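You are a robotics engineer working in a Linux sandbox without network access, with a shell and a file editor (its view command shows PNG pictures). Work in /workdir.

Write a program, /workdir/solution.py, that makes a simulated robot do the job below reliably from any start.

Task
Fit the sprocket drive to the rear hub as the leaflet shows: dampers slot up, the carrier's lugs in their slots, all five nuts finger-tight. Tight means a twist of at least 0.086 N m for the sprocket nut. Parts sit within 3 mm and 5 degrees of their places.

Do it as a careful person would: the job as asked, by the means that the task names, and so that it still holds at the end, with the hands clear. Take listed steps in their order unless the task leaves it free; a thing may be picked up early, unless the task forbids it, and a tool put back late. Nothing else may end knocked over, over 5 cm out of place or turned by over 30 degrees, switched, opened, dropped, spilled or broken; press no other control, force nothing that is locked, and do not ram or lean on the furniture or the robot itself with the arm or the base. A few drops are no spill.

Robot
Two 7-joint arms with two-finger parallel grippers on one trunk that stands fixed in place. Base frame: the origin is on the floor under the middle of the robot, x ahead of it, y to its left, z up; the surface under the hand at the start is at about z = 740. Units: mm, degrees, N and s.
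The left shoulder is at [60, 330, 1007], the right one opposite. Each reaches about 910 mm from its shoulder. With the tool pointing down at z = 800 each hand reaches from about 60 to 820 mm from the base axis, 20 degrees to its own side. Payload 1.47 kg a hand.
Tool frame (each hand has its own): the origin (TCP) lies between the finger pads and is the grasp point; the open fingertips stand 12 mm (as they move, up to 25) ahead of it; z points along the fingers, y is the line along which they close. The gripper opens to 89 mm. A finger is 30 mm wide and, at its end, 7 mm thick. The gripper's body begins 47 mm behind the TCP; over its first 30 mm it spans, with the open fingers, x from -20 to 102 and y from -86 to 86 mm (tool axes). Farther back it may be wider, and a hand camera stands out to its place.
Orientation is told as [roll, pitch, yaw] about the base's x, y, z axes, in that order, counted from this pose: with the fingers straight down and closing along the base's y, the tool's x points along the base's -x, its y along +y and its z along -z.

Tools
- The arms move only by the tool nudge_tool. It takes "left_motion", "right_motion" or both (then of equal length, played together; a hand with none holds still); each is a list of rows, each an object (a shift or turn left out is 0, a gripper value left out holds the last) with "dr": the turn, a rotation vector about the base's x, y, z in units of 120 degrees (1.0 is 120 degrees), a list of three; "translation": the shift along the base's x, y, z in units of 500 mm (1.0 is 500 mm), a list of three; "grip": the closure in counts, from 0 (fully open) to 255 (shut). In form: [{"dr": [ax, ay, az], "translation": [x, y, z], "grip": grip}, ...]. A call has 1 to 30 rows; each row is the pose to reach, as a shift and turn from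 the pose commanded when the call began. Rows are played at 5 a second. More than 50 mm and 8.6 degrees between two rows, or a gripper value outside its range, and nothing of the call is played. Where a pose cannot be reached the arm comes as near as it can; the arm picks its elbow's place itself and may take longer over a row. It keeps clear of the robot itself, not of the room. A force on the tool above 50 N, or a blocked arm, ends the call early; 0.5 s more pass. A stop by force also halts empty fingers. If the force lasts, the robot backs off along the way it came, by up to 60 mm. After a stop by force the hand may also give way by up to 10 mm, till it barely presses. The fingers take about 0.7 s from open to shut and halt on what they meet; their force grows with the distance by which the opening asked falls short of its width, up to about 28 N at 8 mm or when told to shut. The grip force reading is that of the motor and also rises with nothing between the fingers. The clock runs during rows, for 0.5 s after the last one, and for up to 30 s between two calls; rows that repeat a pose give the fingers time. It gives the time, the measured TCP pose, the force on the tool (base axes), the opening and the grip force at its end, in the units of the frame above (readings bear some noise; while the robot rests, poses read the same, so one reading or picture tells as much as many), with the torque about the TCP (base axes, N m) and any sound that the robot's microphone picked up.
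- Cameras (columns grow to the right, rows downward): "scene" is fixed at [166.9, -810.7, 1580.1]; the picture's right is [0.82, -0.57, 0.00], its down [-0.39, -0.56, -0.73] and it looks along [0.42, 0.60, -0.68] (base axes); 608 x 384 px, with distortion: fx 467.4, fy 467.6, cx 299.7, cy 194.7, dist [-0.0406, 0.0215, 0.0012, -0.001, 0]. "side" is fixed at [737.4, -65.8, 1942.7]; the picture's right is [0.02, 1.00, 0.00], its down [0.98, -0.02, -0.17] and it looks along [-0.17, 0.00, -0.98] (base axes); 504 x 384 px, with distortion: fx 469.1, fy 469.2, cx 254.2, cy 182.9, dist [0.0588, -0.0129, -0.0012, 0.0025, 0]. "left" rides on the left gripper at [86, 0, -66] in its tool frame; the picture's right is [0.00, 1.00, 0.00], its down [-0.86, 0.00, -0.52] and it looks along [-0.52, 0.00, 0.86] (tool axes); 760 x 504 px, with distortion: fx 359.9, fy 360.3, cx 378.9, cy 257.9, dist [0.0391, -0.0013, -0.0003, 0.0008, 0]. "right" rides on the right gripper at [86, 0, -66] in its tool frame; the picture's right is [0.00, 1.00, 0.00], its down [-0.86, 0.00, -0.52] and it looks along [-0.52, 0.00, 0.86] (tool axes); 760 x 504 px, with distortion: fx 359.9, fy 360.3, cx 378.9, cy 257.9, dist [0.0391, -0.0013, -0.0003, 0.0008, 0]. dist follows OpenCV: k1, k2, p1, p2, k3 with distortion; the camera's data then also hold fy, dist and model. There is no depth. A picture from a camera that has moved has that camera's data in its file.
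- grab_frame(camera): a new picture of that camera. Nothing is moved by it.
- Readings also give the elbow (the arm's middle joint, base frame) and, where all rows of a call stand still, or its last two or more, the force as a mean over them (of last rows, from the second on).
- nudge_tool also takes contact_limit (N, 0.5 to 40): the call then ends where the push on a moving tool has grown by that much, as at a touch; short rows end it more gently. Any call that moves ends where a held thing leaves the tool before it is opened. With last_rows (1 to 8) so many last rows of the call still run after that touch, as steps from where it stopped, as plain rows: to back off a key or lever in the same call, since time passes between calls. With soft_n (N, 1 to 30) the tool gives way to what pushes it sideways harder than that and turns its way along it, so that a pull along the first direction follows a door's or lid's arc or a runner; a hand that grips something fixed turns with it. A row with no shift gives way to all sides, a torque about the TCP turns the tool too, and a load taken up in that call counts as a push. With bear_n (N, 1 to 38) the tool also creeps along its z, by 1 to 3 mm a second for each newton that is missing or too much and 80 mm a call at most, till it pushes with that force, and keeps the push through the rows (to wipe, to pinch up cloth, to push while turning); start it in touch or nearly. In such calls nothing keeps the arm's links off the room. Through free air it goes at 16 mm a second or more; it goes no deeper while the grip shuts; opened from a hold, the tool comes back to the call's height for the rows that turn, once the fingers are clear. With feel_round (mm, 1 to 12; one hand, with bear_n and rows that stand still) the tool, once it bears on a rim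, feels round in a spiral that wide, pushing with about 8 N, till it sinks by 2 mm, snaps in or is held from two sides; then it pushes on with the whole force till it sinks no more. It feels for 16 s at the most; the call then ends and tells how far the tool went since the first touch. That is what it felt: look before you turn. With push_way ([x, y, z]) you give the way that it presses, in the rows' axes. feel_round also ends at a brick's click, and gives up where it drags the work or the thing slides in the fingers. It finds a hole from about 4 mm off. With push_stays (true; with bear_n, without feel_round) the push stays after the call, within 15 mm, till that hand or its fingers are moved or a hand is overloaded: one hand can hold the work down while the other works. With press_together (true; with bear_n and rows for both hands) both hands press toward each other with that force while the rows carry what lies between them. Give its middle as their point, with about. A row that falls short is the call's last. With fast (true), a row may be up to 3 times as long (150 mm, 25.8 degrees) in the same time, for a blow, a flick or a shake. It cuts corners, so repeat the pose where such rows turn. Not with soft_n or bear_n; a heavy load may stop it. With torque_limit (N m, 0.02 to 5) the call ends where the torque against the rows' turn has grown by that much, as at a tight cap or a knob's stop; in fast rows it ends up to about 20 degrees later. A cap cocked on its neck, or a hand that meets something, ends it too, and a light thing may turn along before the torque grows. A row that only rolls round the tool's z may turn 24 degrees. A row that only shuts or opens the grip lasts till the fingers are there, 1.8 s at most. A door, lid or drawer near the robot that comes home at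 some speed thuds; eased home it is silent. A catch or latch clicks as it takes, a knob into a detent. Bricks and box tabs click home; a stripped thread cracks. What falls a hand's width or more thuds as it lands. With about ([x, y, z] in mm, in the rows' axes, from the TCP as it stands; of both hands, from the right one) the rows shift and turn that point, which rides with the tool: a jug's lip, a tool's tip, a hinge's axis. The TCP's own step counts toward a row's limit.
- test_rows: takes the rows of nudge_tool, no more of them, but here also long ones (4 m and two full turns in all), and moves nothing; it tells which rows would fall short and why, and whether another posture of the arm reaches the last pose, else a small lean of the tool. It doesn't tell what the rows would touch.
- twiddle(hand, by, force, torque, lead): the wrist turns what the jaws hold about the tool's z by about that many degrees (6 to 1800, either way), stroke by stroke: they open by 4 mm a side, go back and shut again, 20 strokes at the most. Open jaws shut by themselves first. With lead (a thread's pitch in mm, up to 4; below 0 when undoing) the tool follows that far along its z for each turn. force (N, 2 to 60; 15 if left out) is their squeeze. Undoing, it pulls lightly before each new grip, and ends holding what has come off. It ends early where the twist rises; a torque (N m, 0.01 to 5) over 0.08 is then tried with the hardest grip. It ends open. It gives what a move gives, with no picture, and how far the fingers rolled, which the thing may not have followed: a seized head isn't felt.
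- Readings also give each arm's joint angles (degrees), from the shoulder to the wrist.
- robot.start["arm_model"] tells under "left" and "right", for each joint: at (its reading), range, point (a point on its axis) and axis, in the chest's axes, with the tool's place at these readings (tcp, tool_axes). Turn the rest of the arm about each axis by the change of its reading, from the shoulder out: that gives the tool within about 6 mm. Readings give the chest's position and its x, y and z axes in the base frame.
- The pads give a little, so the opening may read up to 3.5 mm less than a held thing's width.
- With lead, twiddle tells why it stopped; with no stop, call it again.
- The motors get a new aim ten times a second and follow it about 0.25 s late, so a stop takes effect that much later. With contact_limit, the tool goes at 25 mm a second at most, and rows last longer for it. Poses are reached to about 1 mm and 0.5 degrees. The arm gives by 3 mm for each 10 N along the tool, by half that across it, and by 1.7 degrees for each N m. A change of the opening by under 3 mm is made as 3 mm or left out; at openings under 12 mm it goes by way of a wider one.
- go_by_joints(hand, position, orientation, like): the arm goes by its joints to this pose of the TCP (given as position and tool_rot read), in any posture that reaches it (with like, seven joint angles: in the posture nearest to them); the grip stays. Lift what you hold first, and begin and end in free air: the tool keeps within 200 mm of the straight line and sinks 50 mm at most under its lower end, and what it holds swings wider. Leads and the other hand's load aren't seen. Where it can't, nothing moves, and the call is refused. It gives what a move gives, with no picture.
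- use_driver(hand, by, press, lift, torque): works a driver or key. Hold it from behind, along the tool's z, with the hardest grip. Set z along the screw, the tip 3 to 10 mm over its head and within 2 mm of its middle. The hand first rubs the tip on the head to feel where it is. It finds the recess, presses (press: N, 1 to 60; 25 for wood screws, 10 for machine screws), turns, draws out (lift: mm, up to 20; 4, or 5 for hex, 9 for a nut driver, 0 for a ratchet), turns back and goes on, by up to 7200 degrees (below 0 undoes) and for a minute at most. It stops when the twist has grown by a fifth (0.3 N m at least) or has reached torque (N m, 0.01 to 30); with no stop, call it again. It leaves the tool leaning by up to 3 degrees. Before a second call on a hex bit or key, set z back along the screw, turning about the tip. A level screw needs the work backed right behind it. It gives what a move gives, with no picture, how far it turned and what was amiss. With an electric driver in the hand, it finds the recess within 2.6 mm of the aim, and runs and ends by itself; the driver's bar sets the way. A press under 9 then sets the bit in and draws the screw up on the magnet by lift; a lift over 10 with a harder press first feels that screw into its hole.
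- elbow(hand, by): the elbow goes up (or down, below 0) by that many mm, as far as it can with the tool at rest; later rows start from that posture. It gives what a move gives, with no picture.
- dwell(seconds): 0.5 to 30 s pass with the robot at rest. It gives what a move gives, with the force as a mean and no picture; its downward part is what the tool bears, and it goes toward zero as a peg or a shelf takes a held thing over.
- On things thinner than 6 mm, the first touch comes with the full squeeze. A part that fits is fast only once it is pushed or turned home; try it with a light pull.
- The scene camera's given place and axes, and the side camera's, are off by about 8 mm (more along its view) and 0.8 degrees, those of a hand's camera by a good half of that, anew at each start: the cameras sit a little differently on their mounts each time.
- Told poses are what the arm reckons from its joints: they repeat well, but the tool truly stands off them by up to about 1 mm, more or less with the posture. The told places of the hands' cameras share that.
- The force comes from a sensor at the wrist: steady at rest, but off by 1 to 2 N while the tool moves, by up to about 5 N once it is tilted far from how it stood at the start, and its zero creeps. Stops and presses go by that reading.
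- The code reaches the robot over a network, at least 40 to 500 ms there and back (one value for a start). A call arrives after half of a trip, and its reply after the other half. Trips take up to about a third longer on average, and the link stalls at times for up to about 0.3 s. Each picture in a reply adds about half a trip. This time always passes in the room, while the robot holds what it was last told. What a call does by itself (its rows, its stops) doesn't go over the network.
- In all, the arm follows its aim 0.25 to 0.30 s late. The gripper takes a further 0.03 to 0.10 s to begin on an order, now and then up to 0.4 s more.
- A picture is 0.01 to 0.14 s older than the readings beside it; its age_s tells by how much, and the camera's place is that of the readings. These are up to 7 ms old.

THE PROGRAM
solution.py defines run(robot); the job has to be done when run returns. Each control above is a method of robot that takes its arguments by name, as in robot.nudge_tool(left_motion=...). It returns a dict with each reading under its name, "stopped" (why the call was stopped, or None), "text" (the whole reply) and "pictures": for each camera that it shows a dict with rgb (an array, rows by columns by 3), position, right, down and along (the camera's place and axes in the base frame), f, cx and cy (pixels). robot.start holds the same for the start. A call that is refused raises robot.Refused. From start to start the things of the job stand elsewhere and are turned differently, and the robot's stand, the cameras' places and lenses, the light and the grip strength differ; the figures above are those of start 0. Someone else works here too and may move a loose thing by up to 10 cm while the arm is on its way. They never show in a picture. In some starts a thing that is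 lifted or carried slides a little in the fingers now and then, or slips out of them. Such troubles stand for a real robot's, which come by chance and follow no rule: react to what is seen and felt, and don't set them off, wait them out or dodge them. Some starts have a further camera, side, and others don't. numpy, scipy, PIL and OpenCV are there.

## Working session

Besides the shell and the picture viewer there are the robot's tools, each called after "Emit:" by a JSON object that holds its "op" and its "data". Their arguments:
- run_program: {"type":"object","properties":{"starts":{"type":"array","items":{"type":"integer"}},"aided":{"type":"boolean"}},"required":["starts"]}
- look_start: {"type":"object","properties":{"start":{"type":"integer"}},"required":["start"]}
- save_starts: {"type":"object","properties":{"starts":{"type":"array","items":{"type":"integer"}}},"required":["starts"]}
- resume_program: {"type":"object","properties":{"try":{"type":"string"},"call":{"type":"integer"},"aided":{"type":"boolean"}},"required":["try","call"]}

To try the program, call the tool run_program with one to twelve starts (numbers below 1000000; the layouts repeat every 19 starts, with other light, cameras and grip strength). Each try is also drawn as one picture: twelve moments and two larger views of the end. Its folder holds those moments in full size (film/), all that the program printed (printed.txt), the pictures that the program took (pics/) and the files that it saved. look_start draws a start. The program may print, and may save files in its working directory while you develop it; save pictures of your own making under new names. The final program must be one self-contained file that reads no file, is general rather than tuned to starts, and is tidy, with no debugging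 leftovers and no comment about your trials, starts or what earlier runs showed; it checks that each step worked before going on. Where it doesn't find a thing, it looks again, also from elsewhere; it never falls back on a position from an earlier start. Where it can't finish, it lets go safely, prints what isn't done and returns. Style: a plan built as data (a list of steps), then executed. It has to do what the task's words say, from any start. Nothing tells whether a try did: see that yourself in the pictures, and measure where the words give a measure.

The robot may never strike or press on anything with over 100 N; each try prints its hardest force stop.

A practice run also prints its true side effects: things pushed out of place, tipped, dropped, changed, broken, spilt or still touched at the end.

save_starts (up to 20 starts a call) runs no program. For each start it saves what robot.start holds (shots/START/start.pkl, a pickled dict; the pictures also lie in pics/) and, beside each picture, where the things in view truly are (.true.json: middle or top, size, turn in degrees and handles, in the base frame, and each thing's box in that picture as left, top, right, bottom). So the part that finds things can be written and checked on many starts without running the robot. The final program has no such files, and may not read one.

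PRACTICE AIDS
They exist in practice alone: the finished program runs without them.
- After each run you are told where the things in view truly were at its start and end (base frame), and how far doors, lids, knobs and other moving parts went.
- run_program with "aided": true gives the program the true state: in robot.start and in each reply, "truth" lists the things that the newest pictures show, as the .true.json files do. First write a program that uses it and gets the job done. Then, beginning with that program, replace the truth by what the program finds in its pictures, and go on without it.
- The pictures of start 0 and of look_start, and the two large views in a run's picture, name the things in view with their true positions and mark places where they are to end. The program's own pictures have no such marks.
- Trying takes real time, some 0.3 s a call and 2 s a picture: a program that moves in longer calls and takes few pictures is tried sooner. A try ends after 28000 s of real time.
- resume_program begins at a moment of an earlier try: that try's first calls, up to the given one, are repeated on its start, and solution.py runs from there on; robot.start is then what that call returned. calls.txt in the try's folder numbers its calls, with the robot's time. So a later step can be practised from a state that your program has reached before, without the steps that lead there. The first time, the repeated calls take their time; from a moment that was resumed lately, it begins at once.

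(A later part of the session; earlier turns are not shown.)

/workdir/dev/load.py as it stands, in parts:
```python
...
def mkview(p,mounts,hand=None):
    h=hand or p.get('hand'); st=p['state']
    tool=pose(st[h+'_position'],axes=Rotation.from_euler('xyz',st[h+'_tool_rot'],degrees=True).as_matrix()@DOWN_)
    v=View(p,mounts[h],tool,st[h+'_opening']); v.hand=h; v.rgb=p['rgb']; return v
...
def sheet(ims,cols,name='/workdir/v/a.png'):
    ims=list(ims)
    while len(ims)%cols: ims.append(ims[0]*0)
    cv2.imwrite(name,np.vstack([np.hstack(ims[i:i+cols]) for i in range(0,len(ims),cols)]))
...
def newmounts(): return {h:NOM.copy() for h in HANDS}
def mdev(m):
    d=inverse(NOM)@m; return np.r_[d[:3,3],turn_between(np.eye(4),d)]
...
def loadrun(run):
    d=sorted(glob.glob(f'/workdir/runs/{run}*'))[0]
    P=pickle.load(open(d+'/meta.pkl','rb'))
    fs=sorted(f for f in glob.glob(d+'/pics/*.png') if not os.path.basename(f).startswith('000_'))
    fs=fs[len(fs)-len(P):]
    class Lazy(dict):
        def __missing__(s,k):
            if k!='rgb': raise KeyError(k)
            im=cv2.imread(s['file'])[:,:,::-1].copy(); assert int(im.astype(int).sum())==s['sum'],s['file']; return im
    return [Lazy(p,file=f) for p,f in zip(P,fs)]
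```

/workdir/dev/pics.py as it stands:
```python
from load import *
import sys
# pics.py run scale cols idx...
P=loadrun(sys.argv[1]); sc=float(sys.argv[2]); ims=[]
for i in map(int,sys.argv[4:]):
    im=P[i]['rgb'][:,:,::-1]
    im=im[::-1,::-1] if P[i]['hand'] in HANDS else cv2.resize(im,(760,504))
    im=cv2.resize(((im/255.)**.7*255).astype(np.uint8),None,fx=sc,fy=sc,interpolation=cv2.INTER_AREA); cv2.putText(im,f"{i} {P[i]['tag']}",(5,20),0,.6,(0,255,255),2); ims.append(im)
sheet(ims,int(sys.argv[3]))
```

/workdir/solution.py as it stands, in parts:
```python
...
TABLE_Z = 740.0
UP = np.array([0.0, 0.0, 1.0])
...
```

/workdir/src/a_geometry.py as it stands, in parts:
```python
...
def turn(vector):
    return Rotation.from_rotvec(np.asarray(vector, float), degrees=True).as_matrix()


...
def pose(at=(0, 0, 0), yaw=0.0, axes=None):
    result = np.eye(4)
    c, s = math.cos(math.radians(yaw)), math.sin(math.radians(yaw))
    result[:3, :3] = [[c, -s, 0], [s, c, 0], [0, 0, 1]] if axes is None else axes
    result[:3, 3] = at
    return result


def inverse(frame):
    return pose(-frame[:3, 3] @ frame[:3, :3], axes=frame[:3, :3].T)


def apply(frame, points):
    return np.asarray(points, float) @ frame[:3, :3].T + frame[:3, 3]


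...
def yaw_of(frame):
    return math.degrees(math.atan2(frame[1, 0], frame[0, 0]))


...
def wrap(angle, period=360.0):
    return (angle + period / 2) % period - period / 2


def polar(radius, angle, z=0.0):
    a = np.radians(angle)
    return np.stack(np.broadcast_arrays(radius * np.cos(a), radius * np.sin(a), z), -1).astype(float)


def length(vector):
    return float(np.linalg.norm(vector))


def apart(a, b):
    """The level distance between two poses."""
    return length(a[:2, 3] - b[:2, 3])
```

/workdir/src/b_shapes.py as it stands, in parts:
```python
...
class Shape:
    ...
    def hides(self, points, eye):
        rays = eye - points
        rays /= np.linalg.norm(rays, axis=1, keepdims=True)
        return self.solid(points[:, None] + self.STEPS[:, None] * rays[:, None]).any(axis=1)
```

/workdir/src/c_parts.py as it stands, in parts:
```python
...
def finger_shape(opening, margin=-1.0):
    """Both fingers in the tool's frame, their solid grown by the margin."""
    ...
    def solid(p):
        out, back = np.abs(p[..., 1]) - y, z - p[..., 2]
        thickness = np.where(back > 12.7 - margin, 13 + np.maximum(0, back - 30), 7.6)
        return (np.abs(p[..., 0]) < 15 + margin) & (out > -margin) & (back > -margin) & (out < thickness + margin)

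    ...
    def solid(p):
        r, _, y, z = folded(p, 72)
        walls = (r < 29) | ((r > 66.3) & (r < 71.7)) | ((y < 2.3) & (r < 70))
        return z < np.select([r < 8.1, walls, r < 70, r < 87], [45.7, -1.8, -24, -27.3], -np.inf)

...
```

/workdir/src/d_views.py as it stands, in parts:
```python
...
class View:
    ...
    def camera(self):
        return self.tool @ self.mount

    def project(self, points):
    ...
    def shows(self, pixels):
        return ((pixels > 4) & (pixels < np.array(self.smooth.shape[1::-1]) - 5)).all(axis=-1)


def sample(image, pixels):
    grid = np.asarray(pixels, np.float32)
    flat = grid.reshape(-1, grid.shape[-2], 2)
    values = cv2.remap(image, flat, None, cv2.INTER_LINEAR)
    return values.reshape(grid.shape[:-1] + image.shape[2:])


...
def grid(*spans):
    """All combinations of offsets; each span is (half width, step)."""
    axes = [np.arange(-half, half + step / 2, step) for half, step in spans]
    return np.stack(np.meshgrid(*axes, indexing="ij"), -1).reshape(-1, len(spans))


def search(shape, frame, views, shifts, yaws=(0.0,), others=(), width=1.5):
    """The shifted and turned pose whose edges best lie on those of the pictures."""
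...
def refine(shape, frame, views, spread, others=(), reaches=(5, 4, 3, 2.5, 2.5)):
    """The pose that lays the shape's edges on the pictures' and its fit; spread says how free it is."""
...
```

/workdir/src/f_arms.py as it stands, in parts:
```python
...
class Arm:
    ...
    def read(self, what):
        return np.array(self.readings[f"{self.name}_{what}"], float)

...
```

View /workdir/v/a.png

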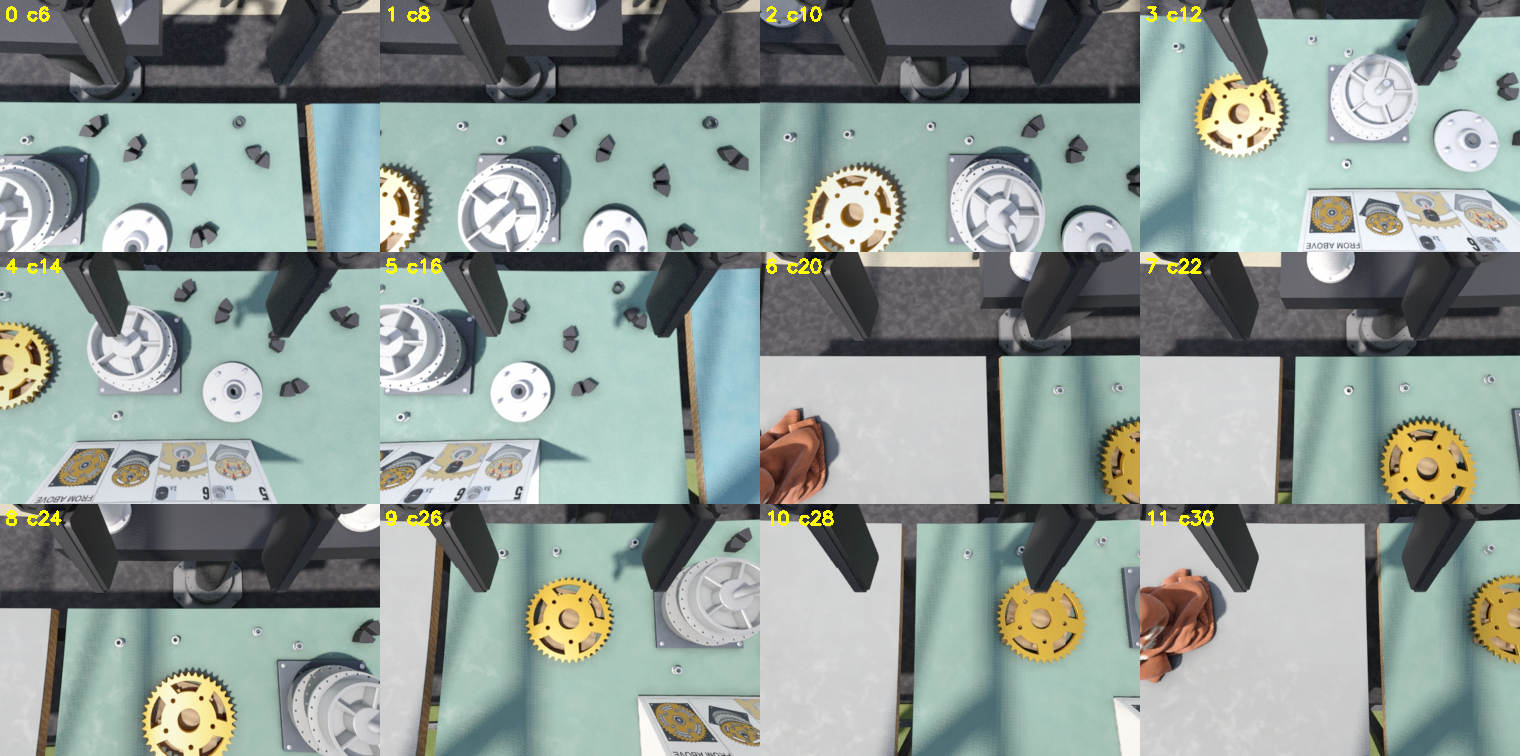

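```bash
cd /workdir && cat summ.py; python3 - <<'E'
import json,glob
f=sorted(glob.glob('shots/7/pics/*.true.json')); print(f)
print(open(f[0]).read()[:900])
E
ls runs/013_start7; cat runs/013_start7/*.json 2>/dev/null | head -c 600
```

```text
import json,glob,pickle,sys
import numpy as np
for s in range(20):
    d=pickle.load(open(f'shots/{s}/start.pkl','rb'))
    th={}
    for f in glob.glob(f'shots/{s}/pics/*.true.json'):
        for t in json.load(open(f))['things']:
            th[(t['name'],tuple(t['centre']))]=t
    print('== ',s,list(d['pictures']),d['left_position'],d['right_position'],d['left_tool_rot'],d['chest position'],d['pictures']['scene']['position'], d['pictures'].get('side',{}).get('position'))
    for k in sorted(th):
        t=th[k]; print('   ',t['name'],t['centre'],t['size'],t['yaw'],t['tilt'],t['foot_top_z'],{a:b for a,b in t.items() if a not in('name','centre','size','yaw','tilt','foot_top_z','box')})
['shots/7/pics/000_left.true.json', 'shots/7/pics/000_right.true.json', 'shots/7/pics/000_scene.true.json', 'shots/7/pics/000_side.true.json']
{"time_s": 0.0, "things": [{"name": "rubber damper", "centre": [438.0, 409.0, 751.0], "size": [33.0, 69.0, 22.0], "yaw": -113.0, "tilt": 0, "foot_top_z": [740.0, 762.0], "box": [445, 134, 486, 191]}, {"name": "rubber damper", "centre": [455.0, 713.0, 751.0], "size": [33.0, 69.0, 22.0], "yaw": -42.0, "tilt": 0, "foot_top_z": [740.0, 762.0], "box": [695, 154, 751, 202]}, {"name": "rubber damper", "centre": [383.0, 310.0, 751.0], "size": [33.0, 69.0, 22.0], "yaw": -133.0, "tilt": 0, "foot_top_z": [740.0, 762.0], "box": [358, 86, 405, 141]}, {"name": "rubber damper", "centre": [511.0, 543.0, 751.0], "size": [33.0, 69.0, 22.0], "yaw": 91.0, "tilt": 0, "foot_top_z": [740.0, 762.0], "box": [542, 192, 579, 246]}, {"name":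 "rubber damper", "centre": [635.0, 576.0, 751.0], "size": [33.0, 69.0, 22.0], "yaw": 21.0, "tilt": 0, "foot_top_z": [740.0, 762.0], "box": [536, 280, 590, 311]}, {"name": "spro
calls.txt
film
film.png
meta.pkl
pics
printed.txt
solution.py
```

```bash
cd /workdir/dev && cat > lay.py <<'E'
import json,glob,numpy as np
def layout(s):
    th={}
    for f in glob.glob(f'/workdir/shots/{s}/pics/*.true.json'):
        for t in json.load(open(f))['things']: th[(t['name'],tuple(t['centre']))]=t
    return list(th.values())
if __name__=='__main__':
    import pickle
    names=set()
    for s in range(19):
        L=layout(s); names|={t['name'] for t in L}
        d=pickle.load(open(f'/workdir/shots/{s}/start.pkl','rb'))
        g=lambda n:[t for t in L if n in t['name']]
        print(s,len(L),'leaf',[(t['centre'][:2],t['yaw']) for t in L if t['size'][2]>200],'car',[t['centre'][:2] for t in g('carrier')],'spr',[t['centre'][:2] for t in g('rear sprocket')],'col',[t['centre'][:2] for t in g('collar')],np.round(d['left_position']),np.round(d['right_position']),d['chest position'])
    print(names)
E
python3 lay.py | sed 's/\.0//g'
```

```text
0 13 leaf [] car [[625, 77]] spr [[608, -431]] col [[722, -159]] [ 383.   82. 1111.] [ 406. -282. 1169.] [-0.1, 0, 1007.1]
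1 14 leaf [] car [[566, 303]] spr [[451, -103]] col [[344, 542]] [ 315.  233. 1144.] [ 372. -124. 1172.] [-0, -0, 1007.2]
2 14 leaf [] car [[591, 395]] spr [[556, -92]] col [[425, 299]] [ 357.  295. 1153.] [ 463.    6. 1112.] [0, -0.1, 1006.9]
3 13 leaf [] car [[658, 164]] spr [[647, -313]] col [[749, -64]] [ 368.  133. 1101.] [ 364. -143. 1177.] [-0, 0, 1007]
4 13 leaf [] car [[469, 278]] spr [[488, -213]] col [[278, 23]] [ 365.  143. 1109.] [ 370. -129. 1173.] [0.1, -0.1, 1006.9]
5 14 leaf [] car [[581, 192]] spr [[535, -267]] col [[463, 108]] [ 376.  110. 1106.] [ 345. -185. 1114.] [0.1, -0.1, 1006.9]
6 13 leaf [] car [[438, 269]] spr [[498, -212]] col [[473, 407]] [ 366.  409. 1190.] [ 318.  -36. 1168.] [-0, 0.1, 1006.9]
7 13 leaf [] car [[643, 426]] spr [[581, -114]] col [[371, 669]] [ 395.  303. 1115.] [ 319.  -35. 1138.] [-0.2, -0, 1006.9]
8 15 leaf [([734, 183], -90)] car [[434, 444]] spr [[499, -120]] col [[287, 298]] [ 322.  332. 1171.] [ 463.  -17. 1102.] [-0.1, -0.1, 1007]
9 14 leaf [] car [[519, 260]] spr [[487, -311]] col [[266, 254]] [ 350.  176. 1114.] [ 350. -175. 1136.] [-0.1, -0.2, 1007]
10 14 leaf [] car [[609, 276]] spr [[584, -241]] col [[373, 93]] [ 345.  185. 1179.] [ 382.  -85. 1112.] [0.2, 0.1, 1006.9]
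11 14 leaf [] car [[517, 369]] spr [[533, -138]] col [[666, 259]] [ 238.  688. 1157.] [ 463.  -14. 1107.] [0, 0.1, 1006.8]
12 15 leaf [([768, 41], -91)] car [[540, 296]] spr [[484, -100]] col [[717, 313]] [ 389.  311. 1175.] [ 463.   -3. 1097.] [-0.2, -0.1, 1006.9]
13 13 leaf [] car [[456, 318]] spr [[498, -256]] col [[255, -69]] [ 409.  322. 1183.] [ 391.   -7. 1178.] [-0, 0, 1006.9]
14 14 leaf [] car [[553, 442]] spr [[537, -80]] col [[320, 304]] [ 442.  488. 1108.] [ 391.   21. 1148.] [0, 0.1, 1007]
15 14 leaf [] car [[517, 298]] spr [[485, -230]] col [[590, 122]] [ 373.  120. 1171.] [ 372. -122. 1092.] [-0.1, -0.1, 1006.8]
16 14 leaf [] car [[353, 246]] spr [[507, -195]] col [[330, 14]] [ 334.  204. 1159.] [ 377. -105. 1088.] [0, -0, 1007.2]
17 14 leaf [] car [[472, 380]] spr [[488, -124]] col [[279, 194]] [ 398.  464. 1113.] [ 390.   31. 1116.] [-0.1, -0, 1007]
18 14 leaf [] car [[524, 288]] spr [[507, -227]] col [[287, 422]] [ 305.  245. 1187.] [ 386.  -63. 1085.] [0.1, 0.3, 1007.1]
{'rubber damper', 'rear sprocket', 'sprocket rest', 'leaflet', 'sprocket nut', 'axle collar', 'sprocket carrier'}
```

```bash
cd /workdir && cat > src/e_finding.py <<'E'
# ---------------------------------------------------------------- finding things

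CELL = 2.0
CELLS = grid((400, CELL), (900, CELL)).reshape(401, 901, 2) + [580.0, 0.0]


def table_likeness(view):
    """For each pixel, from 0 to 1, how much it has the green of the table, in light or shade."""
    red, green, blue = np.log(view.smooth + 10).transpose(2, 0, 1)
    excess = np.minimum(green - 0.55 * red - 0.45 * blue, green - red)
    usual = np.median(np.r_[excess[excess > 0.09], 0.17])
    return np.clip(1 + (excess - usual + 0.04) / 0.09, 0, 1).astype(np.float32)


def clear_map(views, height):
    """For each cell of a level plane, how surely some view sees the bare table through it."""
    clear = np.zeros(CELLS.shape[:2], np.float32)
    for view in views:
        eye = view.camera[:3, 3] - (TABLE_Z + height) * UP
        rows, columns = (np.abs(CELLS - eye[:2]) < eye[2]).transpose(2, 0, 1)
        below = np.ix_(rows[:, 0], columns[0])
        pixels = view.project(np.insert(CELLS[below], 2, TABLE_Z + height, axis=2))
        clear[below] = np.maximum(clear[below], sample(table_likeness(view), pixels))
    return clear


E
cd dev && cat > t8.py <<'E'
from load import *
import time
def coarse(v):
    T=search(finger_shape(v.opening),v.tool,[v],grid((7,1),(7,1),(15,1.5))@v.camera[:3,:3].T,width=2.5)
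    v.mount[:]=inverse(T)@v.camera
def survey(s):
    P=loadrun(f'013_start{s}/')[:12]; M=newmounts(); V=[mkview(p,M) for p in P]
    for i in (4,10): coarse(V[i])
    th=list({(t['name'],tuple(t['centre'])):t for p in P for t in p['truth']}.values())
    return V,th
if __name__=='__main__':
    ims=[]
    for s in (0,1,2,3,5,6,7,8,9,10,11,12):
        V,th=survey(s); t=time.time(); m=clear_map(V,0); print(s,round(time.time()-t,2),{t['tilt'] for t in th if t['name']!='leaflet'},len(th),mdev(V[0].mount)[:3].round(1),mdev(V[6].mount)[:3].round(1))
        ims.append(cv2.resize((m[::-1,::-1]*255).astype(np.uint8),None,fx=.6,fy=.6,interpolation=cv2.INTER_AREA))
    sheet(ims,3)
E
sed -i "s#runs/{run}\*'#runs/{run}'+('' if run.endswith('/') else '*')#" load.py && python3 t8.py
```

```text
0 0.15 {0, 91} 18 [ 1. -4. -9.] [ 0.  -0.   4.5]
1 0.15 {0} 15 [-4.  -6.   7.5] [ 1.  -0.  -7.5]
2 0.15 {0} 15 [ 4.  -0.   1.5] [ 2.  -1.  -7.5]
3 0.14 {0} 15 [-3.   1.  -1.5] [-2. -1. -3.]
5 0.14 {0} 15 [ 0.  3. -6.] [-7.   2.   4.5]
6 0.14 {0} 15 [ 0.   5.  -7.5] [ 1.  -2.  -1.5]
7 0.14 {0} 15 [ 4.   0.  -1.5] [0. 3. 3.]
8 0.14 {0} 15 [-2.  5.  3.] [-2.   5.   4.5]
9 0.14 {0} 15 [-1. -1. -3.] [-4.  -2.   7.5]
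10 0.14 {0} 15 [  1.   1. -12.] [ 2. -4. -6.]
11 0.14 {0} 15 [1.  2.  1.5] [ -1.  -0. -12.]
12 0.15 {0} 15 [0. 4. 3.] [ 3.  -2.  -4.5]
```

View /workdir/v/a.png

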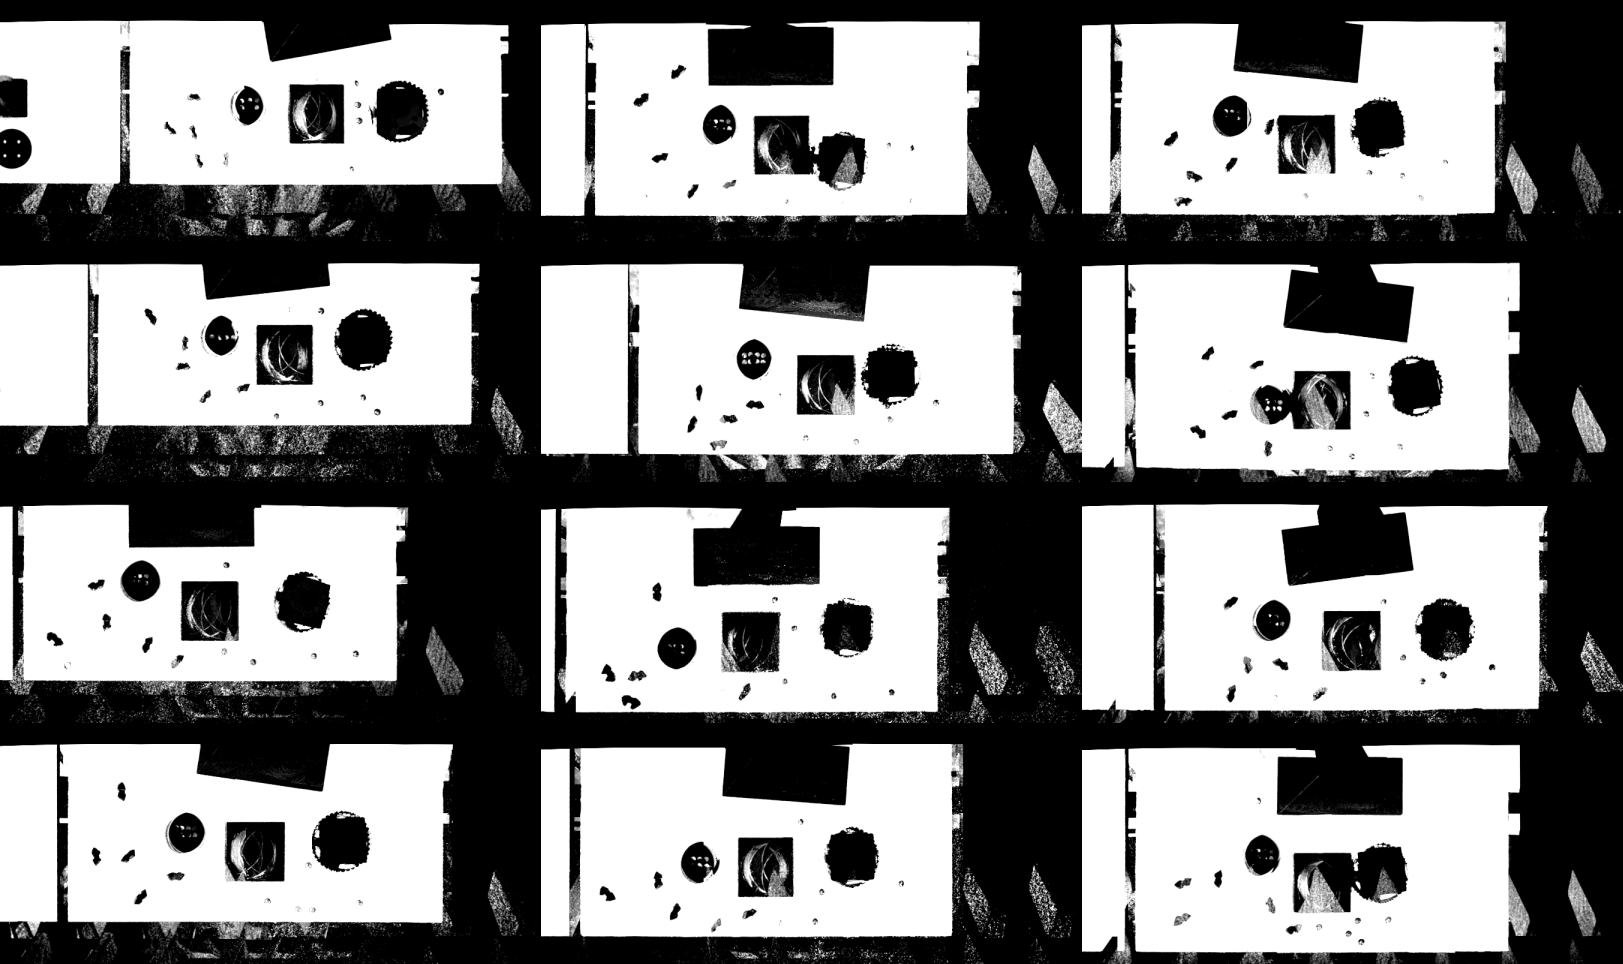

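```bash
cd /workdir/dev && python3 - <<'E'
from t8 import *
V,th=survey(0)
for t in th: print(t['name'],t['centre'],t['size'],t['yaw'],t['tilt'])
from lay import layout
for s in range(19):
    L=layout(s); sp=[t for t in L if 'rear' in t['name']][0]
    print(s,sp['yaw'],[(t['yaw'],t['size']) for t in L if 'rest' in t['name']],'near sprocket',sorted(round(length(np.subtract(t['centre'],sp['centre'])[:2])) for t in L if 'nut' in t['name'] or 'collar' in t['name'])[:2],{t['tilt'] for t in L})
P=loadrun('011'); print(len(P),[(i,np.round(p['state']['right_position']).tolist()) for i,p in enumerate(P)])
E
python3 pics.py 011 0.7 2 2 3 9 10
```

```text
rubber damper [447.0, 242.0, 751.0] [33.0, 69.0, 22.0] 113.0 0
rubber damper [451.0, 151.0, 751.0] [33.0, 69.0, 22.0] -92.0 0
rubber damper [655.0, 258.0, 751.0] [33.0, 69.0, 22.0] -179.0 0
rubber damper [551.0, 337.0, 751.0] [33.0, 69.0, 22.0] -41.0 0
rubber damper [541.0, 259.0, 751.0] [33.0, 69.0, 22.0] -76.0 0
sprocket carrier [625.0, 77.0, 760.0] [142.0, 142.0, 41.0] -126.0 0
rear sprocket [608.0, -431.0, 761.0] [208.0, 208.0, 7.0] -90.0 0
axle collar [722.0, -159.0, 748.0] [28.0, 28.0, 16.0] -2.0 0
sprocket nut [703.0, -283.0, 746.0] [22.0, 22.0, 11.0] -107.0 0
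sprocket nut [631.0, -292.0, 746.0] [22.0, 22.0, 11.0] 172.0 0
sprocket nut [673.0, -568.0, 746.0] [22.0, 22.0, 11.0] 71.0 0
sprocket nut [417.0, -267.0, 746.0] [22.0, 22.0, 11.0] 62.0 0
sprocket nut [578.0, -296.0, 746.0] [22.0, 22.0, 11.0] 179.0 0
steel clutch plate [650.0, 830.0, 816.0] [133.0, 133.0, 2.0] 9.0 91
steel clutch plate [650.0, 862.0, 816.0] [133.0, 133.0, 2.0] 9.0 91
steel clutch plate [650.0, 894.0, 816.0] [133.0, 133.0, 2.0] 9.0 91
sprocket rest [608.0, -431.0, 749.0] [150.0, 150.0, 18.0] -90.0 0
leaflet [904.0, -182.0, 873.0] [420.0, 193.0, 265.0] -80.0 0
0 -90.0 [] near sprocket [138, 141] {0}
1 -95.0 [(-95.0, [150.0, 150.0, 18.0])] near sprocket [141, 161] {0}
2 -81.0 [(-81.0, [150.0, 150.0, 18.0])] near sprocket [156, 180] {0}
3 -87.0 [] near sprocket [172, 190] {0}
4 -86.0 [] near sprocket [163, 180] {0}
5 -89.0 [(-89.0, [150.0, 150.0, 18.0])] near sprocket [107, 151] {0}
6 -81.0 [] near sprocket [150, 190] {0}
7 -103.0 [] near sprocket [184, 245] {0}
8 -93.0 [(-93.0, [150.0, 150.0, 18.0])] near sprocket [176, 233] {0}
9 -93.0 [(-93.0, [150.0, 150.0, 18.0])] near sprocket [153, 171] {0}
10 -87.0 [(-87.0, [150.0, 150.0, 18.0])] near sprocket [140, 212] {0}
11 -89.0 [(-89.0, [150.0, 150.0, 18.0])] near sprocket [155, 186] {0}
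12 -83.0 [(-83.0, [150.0, 150.0, 18.0])] near sprocket [161, 182] {0}
13 -94.0 [] near sprocket [165, 189] {0}
14 -97.0 [(-97.0, [150.0, 150.0, 18.0])] near sprocket [153, 168] {0}
15 -90.0 [(-90.0, [150.0, 150.0, 18.0])] near sprocket [137, 165] {0}
16 -98.0 [(-98.0, [150.0, 150.0, 18.0])] near sprocket [173, 190] {0}
17 -89.0 [(-89.0, [150.0, 150.0, 18.0])] near sprocket [138, 206] {0}
18 -90.0 [(-90.0, [150.0, 150.0, 18.0])] near sprocket [157, 221] {0}
18 [(0, [450.0, -228.0, 780.0]), (1, [450.0, -228.0, 792.0]), (2, [450.0, -229.0, 822.0]), (3, [450.0, -228.0, 838.0]), (4, [402.0, -15.0, 950.0]), (5, [403.0, -15.0, 902.0]), (6, [403.0, -15.0, 942.0]), (7, [353.0, -31.0, 920.0]), (8, [353.0, -31.0, 901.0]), (9, [361.0, -28.0, 901.0]), (10, [361.0, -28.0, 885.0]), (11, [361.0, -29.0, 920.0]), (12, [450.0, 1.0, 970.0]), (13, [450.0, 0.0, 970.0]), (14, [318.0, -152.0, 792.0]), (15, [319.0, -151.0, 791.0]), (16, [318.0, -152.0, 791.0]), (17, [418.0, -45.0, 912.0])]
```

View /workdir/v/a.png

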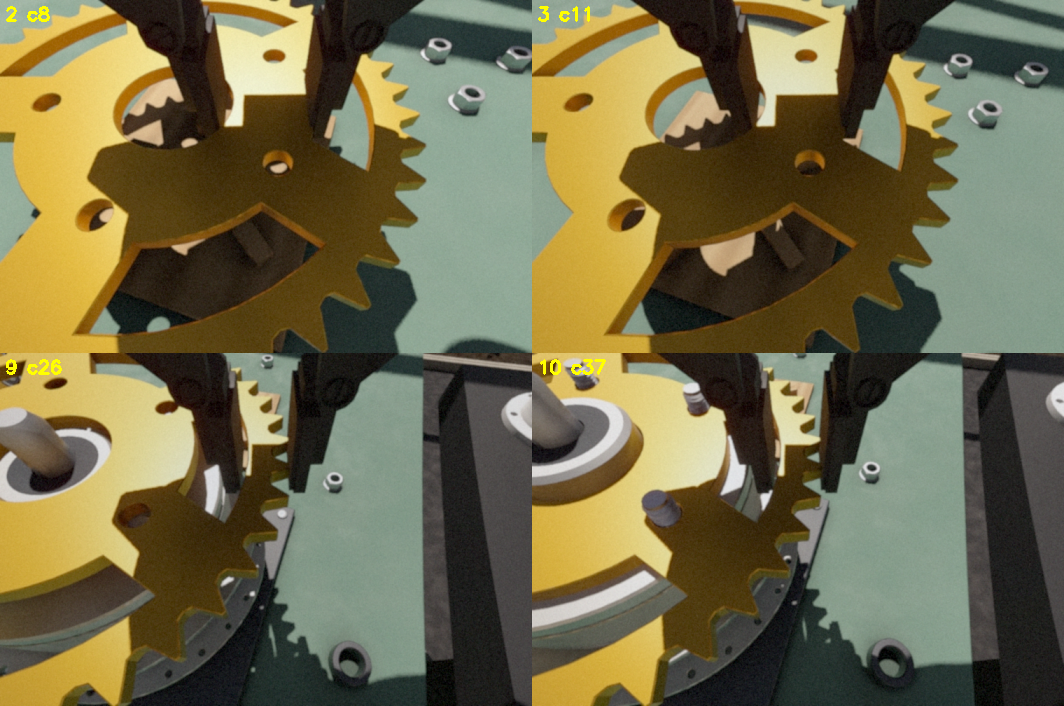

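```bash
cd /workdir && cat > src/e_finding.py <<'E'
# ---------------------------------------------------------------- finding things

CELL = 2.0
CELLS = grid((400, CELL), (900, CELL)).reshape(401, 901, 2) + [580.0, 0.0]
LYING = (4, 4, 0, 0, 0, 15)


@dataclass(eq=False)
class Part:
    kind: Kind
    frame: np.ndarray
    fit: float = 1.0

    @property
    def cover(self):
        return self.kind.shape, self.frame

    @property
    def middle(self):
        return apply(self.frame, self.kind.face * UP)


def table_likeness(view):
    """For each pixel, from 0 to 1, how much it has the green of the table, in light or shade."""
    red, green, blue = np.log(view.smooth + 10).transpose(2, 0, 1)
    excess = np.minimum(green - 0.55 * red - 0.45 * blue, green - red)
    usual = np.median(np.r_[excess[excess > 0.09], 0.17])
    return np.clip(1 + (excess - usual + 0.03) / 0.08, 0, 1).astype(np.float32)


def from_above(view, image, height):
    """The block of cells under the camera, and the image laid on them at that height over the table."""
    eye = view.camera[:3, 3] - (TABLE_Z + height) * UP
    block = np.ix_(np.abs(CELLS[:, 0, 0] - eye[0]) < 1.2 * eye[2], np.abs(CELLS[0, :, 1] - eye[1]) < 1.2 * eye[2])
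    return block, sample(image, view.project(np.insert(CELLS[block], 2, TABLE_Z + height, axis=2)))


def bare_table(views):
    """The cells where some view shows nothing but the table."""
    bare = np.zeros(CELLS.shape[:2], bool)
    for view in views:
        block, likeness = from_above(view, table_likeness(view), 0)
        bare[block] |= ndimage.binary_opening(cv2.blur(likeness, (3, 3)) > 0.6, iterations=3)
    return bare


def template(kind, yaw):
    """Weights that reward a blob of the kind's outline with bare table round it."""
    half = CELL * math.ceil((kind.radius + 14) / CELL)
    cells = grid((half, CELL), (half, CELL))
    inside = kind.shape.solid(np.insert(cells, 2, kind.face, axis=1) @ turn(yaw * UP))
    inside = ndimage.binary_fill_holes(inside.reshape(round(math.sqrt(len(cells))), -1))
    band = np.abs(CELL * ndimage.distance_transform_edt(~inside) - 8) <= 4
    return (band / band.sum() - inside / inside.sum()).astype(np.float32)


def blobs(view, kind):
    """(score, pose) of the likeliest places for a part of this kind."""
    block, likeness = from_above(view, table_likeness(view), kind.rest + kind.face)
    yaws = np.arange(0, 180, 15) if kind is DAMPER else [0]
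    scores = np.array([cv2.filter2D(likeness, -1, template(kind, yaw)) for yaw in yaws])
    best = scores.max(axis=0)
    peaks = (best == ndimage.maximum_filter(best, round(kind.radius))) & (best > 0.2)
    found = [(best[i, j], pose([*CELLS[block][i, j], TABLE_Z + kind.rest], yaws[scores[:, i, j].argmax()]))
             for i, j in np.argwhere(peaks)]
    return sorted(found, key=lambda blob: -blob[0])


def exposure(view, part, others):
    """How steeply the view looks down on the part, from 0 to 1; 0 if it shows too little of it."""
    eye = view.camera[:3, 3]
    points = part.middle + polar(0.8 * part.kind.radius, np.arange(0, 360, 45))
    seen = view.shows(view.project(points))
    for shape, frame in [view.fingers, *(other.cover for other in others)]:
        back = inverse(frame)
        seen[seen] = ~shape.hides(apply(back, points[seen]), apply(back, eye))
    steepness = (eye - part.middle)[2] / length(eye - part.middle)
    return steepness if seen.mean() > 0.7 and steepness > 0.72 else 0.0


def examine(part, views, others):
    """The part, fitted in the views that show it best, from a rough place and any turn."""
    ranked = sorted(((exposure(view, part, others), i) for i, view in enumerate(views)), reverse=True)
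    views = [views[i] for steepness, i in ranked[:2] if steepness > 0]
    kind, frame, covers = part.kind, part.frame, [other.cover for other in others]
    if not views:
        return Part(kind, frame, 0.0)
    if kind.radius > 50:
        frame = search(kind.shape, frame, views, grid((24, 2), (24, 2), (0, 1)), width=2.0)
        frame = search(kind.shape, frame, views, grid((2, 2), (2, 2), (0, 1)), np.arange(0, 72, 3))
    turns = {DAMPER: (0, 180), NUT: (0, 30)}.get(kind, (0,))
    fits = [refine(kind.shape, frame @ pose(yaw=yaw), views, LYING, covers) for yaw in turns]
    return Part(kind, *max(fits, key=lambda result: result[1]))


E
cd dev && cat > t9.py <<'E'
from t8 import *
import sys
KN={HUB:'xx',SPROCKET:'rear',CARRIER:'carrier',DAMPER:'damper',COLLAR:'collar',NUT:'nut'}
rows=[]
for s in map(int,sys.argv[1:]):
    V,th=survey(s); t0=time.time(); acc=[]
    for kind in KN:
        tr=[t for t in th if KN[kind] in t['name']]
        c=sorted([(sc,i,T) for i,v in enumerate(V) for sc,T in blobs(v,kind)],key=lambda x:-x[0]); tried=[]; new=[]
        for sc,i,T in c:
            p=Part(kind,T)
            if any(apart(T,U)<.7*kind.radius for U in tried) or not exposure(V[i],p,acc): continue
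            if len(tried)>(3 if kind.radius>50 else 25): break
            tried.append(T); q=examine(p,V,[a for a in acc if apart(a.frame,T)<a.kind.radius*3])
            m=[t for t in tr if length(q.frame[:2,3]-t['centre'][:2])<9]
            ok=bool(m) or (kind is HUB and q.fit>.5)
            err=(length(q.frame[:2,3]-m[0]['centre'][:2]),wrap(yaw_of(q.frame)-m[0]['yaw'],kind.period)) if m else (0,0)
            b=[np.log(sample(V[i].smooth,V[i].project(q.middle+polar(r*kind.radius,np.arange(0,360,15)))).mean(1)+5) for r in (.72,1.7)]
            rows.append((s,kind.name,ok,sc,q.fit,*err,b[0].mean()-np.median(b[1]),*q.frame[:2,3]))
            if ok: new.append(q)
        if len(new)!=max(1,len(tr)): print(s,kind.name,len(new),len(tr),[t['centre'] for t in tr if not any(length(q.frame[:2,3]-t['centre'][:2])<9 for q in new)])
        acc+=new if kind is not COLLAR else []
    print(s,round(time.time()-t0),end='; ')
pickle.dump(rows,open('/tmp/rows%s.pkl'%sys.argv[1],'wb'))
E
export OMP_NUM_THREADS=1; (python3 t9.py 0 1 2 3 5 6 & python3 t9.py 7 8 9 10 11 12; wait); cat > t10.py <<'E'
import pickle,numpy as np,cv2
R=pickle.load(open('/tmp/rows0.pkl','rb'))+pickle.load(open('/tmp/rows7.pkl','rb'))
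ims=[];im2=[]
for k in ('hub','sprocket','carrier','damper','collar','nut'):
    im=np.full((250,250,3),255,np.uint8); im[::25]=220; im[:,::25]=220; im[:,0]=0; ib=im.copy(); cv2.putText(im,k,(5,15),0,.5,(0,0,0))
    for r in sorted(R,key=lambda r:r[2]):
        if r[1]==k:
            c=(0,150,0) if r[2] else (0,0,255); cv2.circle(im,(int(r[3]*250),int(250-r[4]*250)),2,c,-1); cv2.circle(ib,(int(125+r[7]*100),int(250-r[4]*250)),2,c,-1)
    e=np.abs([r[5:7] for r in R if r[1]==k and r[2]]); print(k,len(e),np.percentile(e,[50,90,100],axis=0).T.round(1).tolist())
    ims.append(im); im2.append(ib)
cv2.imwrite('../v/a.png',np.vstack([np.hstack(ims),np.hstack(im2)]))
E
python3 t10.py
```

```text
7 14; 8 nut 6 5 []
8 14; 9 16; 10 nut 6 5 []
10 16; 11 collar 2 1 []
11 17; 12 15; 0 collar 2 1 []
0 15; 1 nut 7 5 []
1 15; 2 nut 8 5 []
2 15; 3 nut 6 5 []
3 15; 5 nut 6 5 []
5 17; 6 nut 6 5 []
6 15; hub 12 [[0.0, 0.0, 0.0], [0.0, 0.0, 0.0]]
sprocket 12 [[3.0, 4.1, 5.5], [0.2, 0.4, 0.6]]
carrier 12 [[2.3, 4.6, 5.0], [0.3, 1.2, 1.4]]
damper 60 [[2.8, 5.6, 6.1], [0.5, 1.0, 1.6]]
collar 14 [[2.7, 4.3, 4.5], [7.0, 12.7, 13.0]]
nut 70 [[2.5, 5.5, 7.9], [10.2, 22.8, 29.9]]
```

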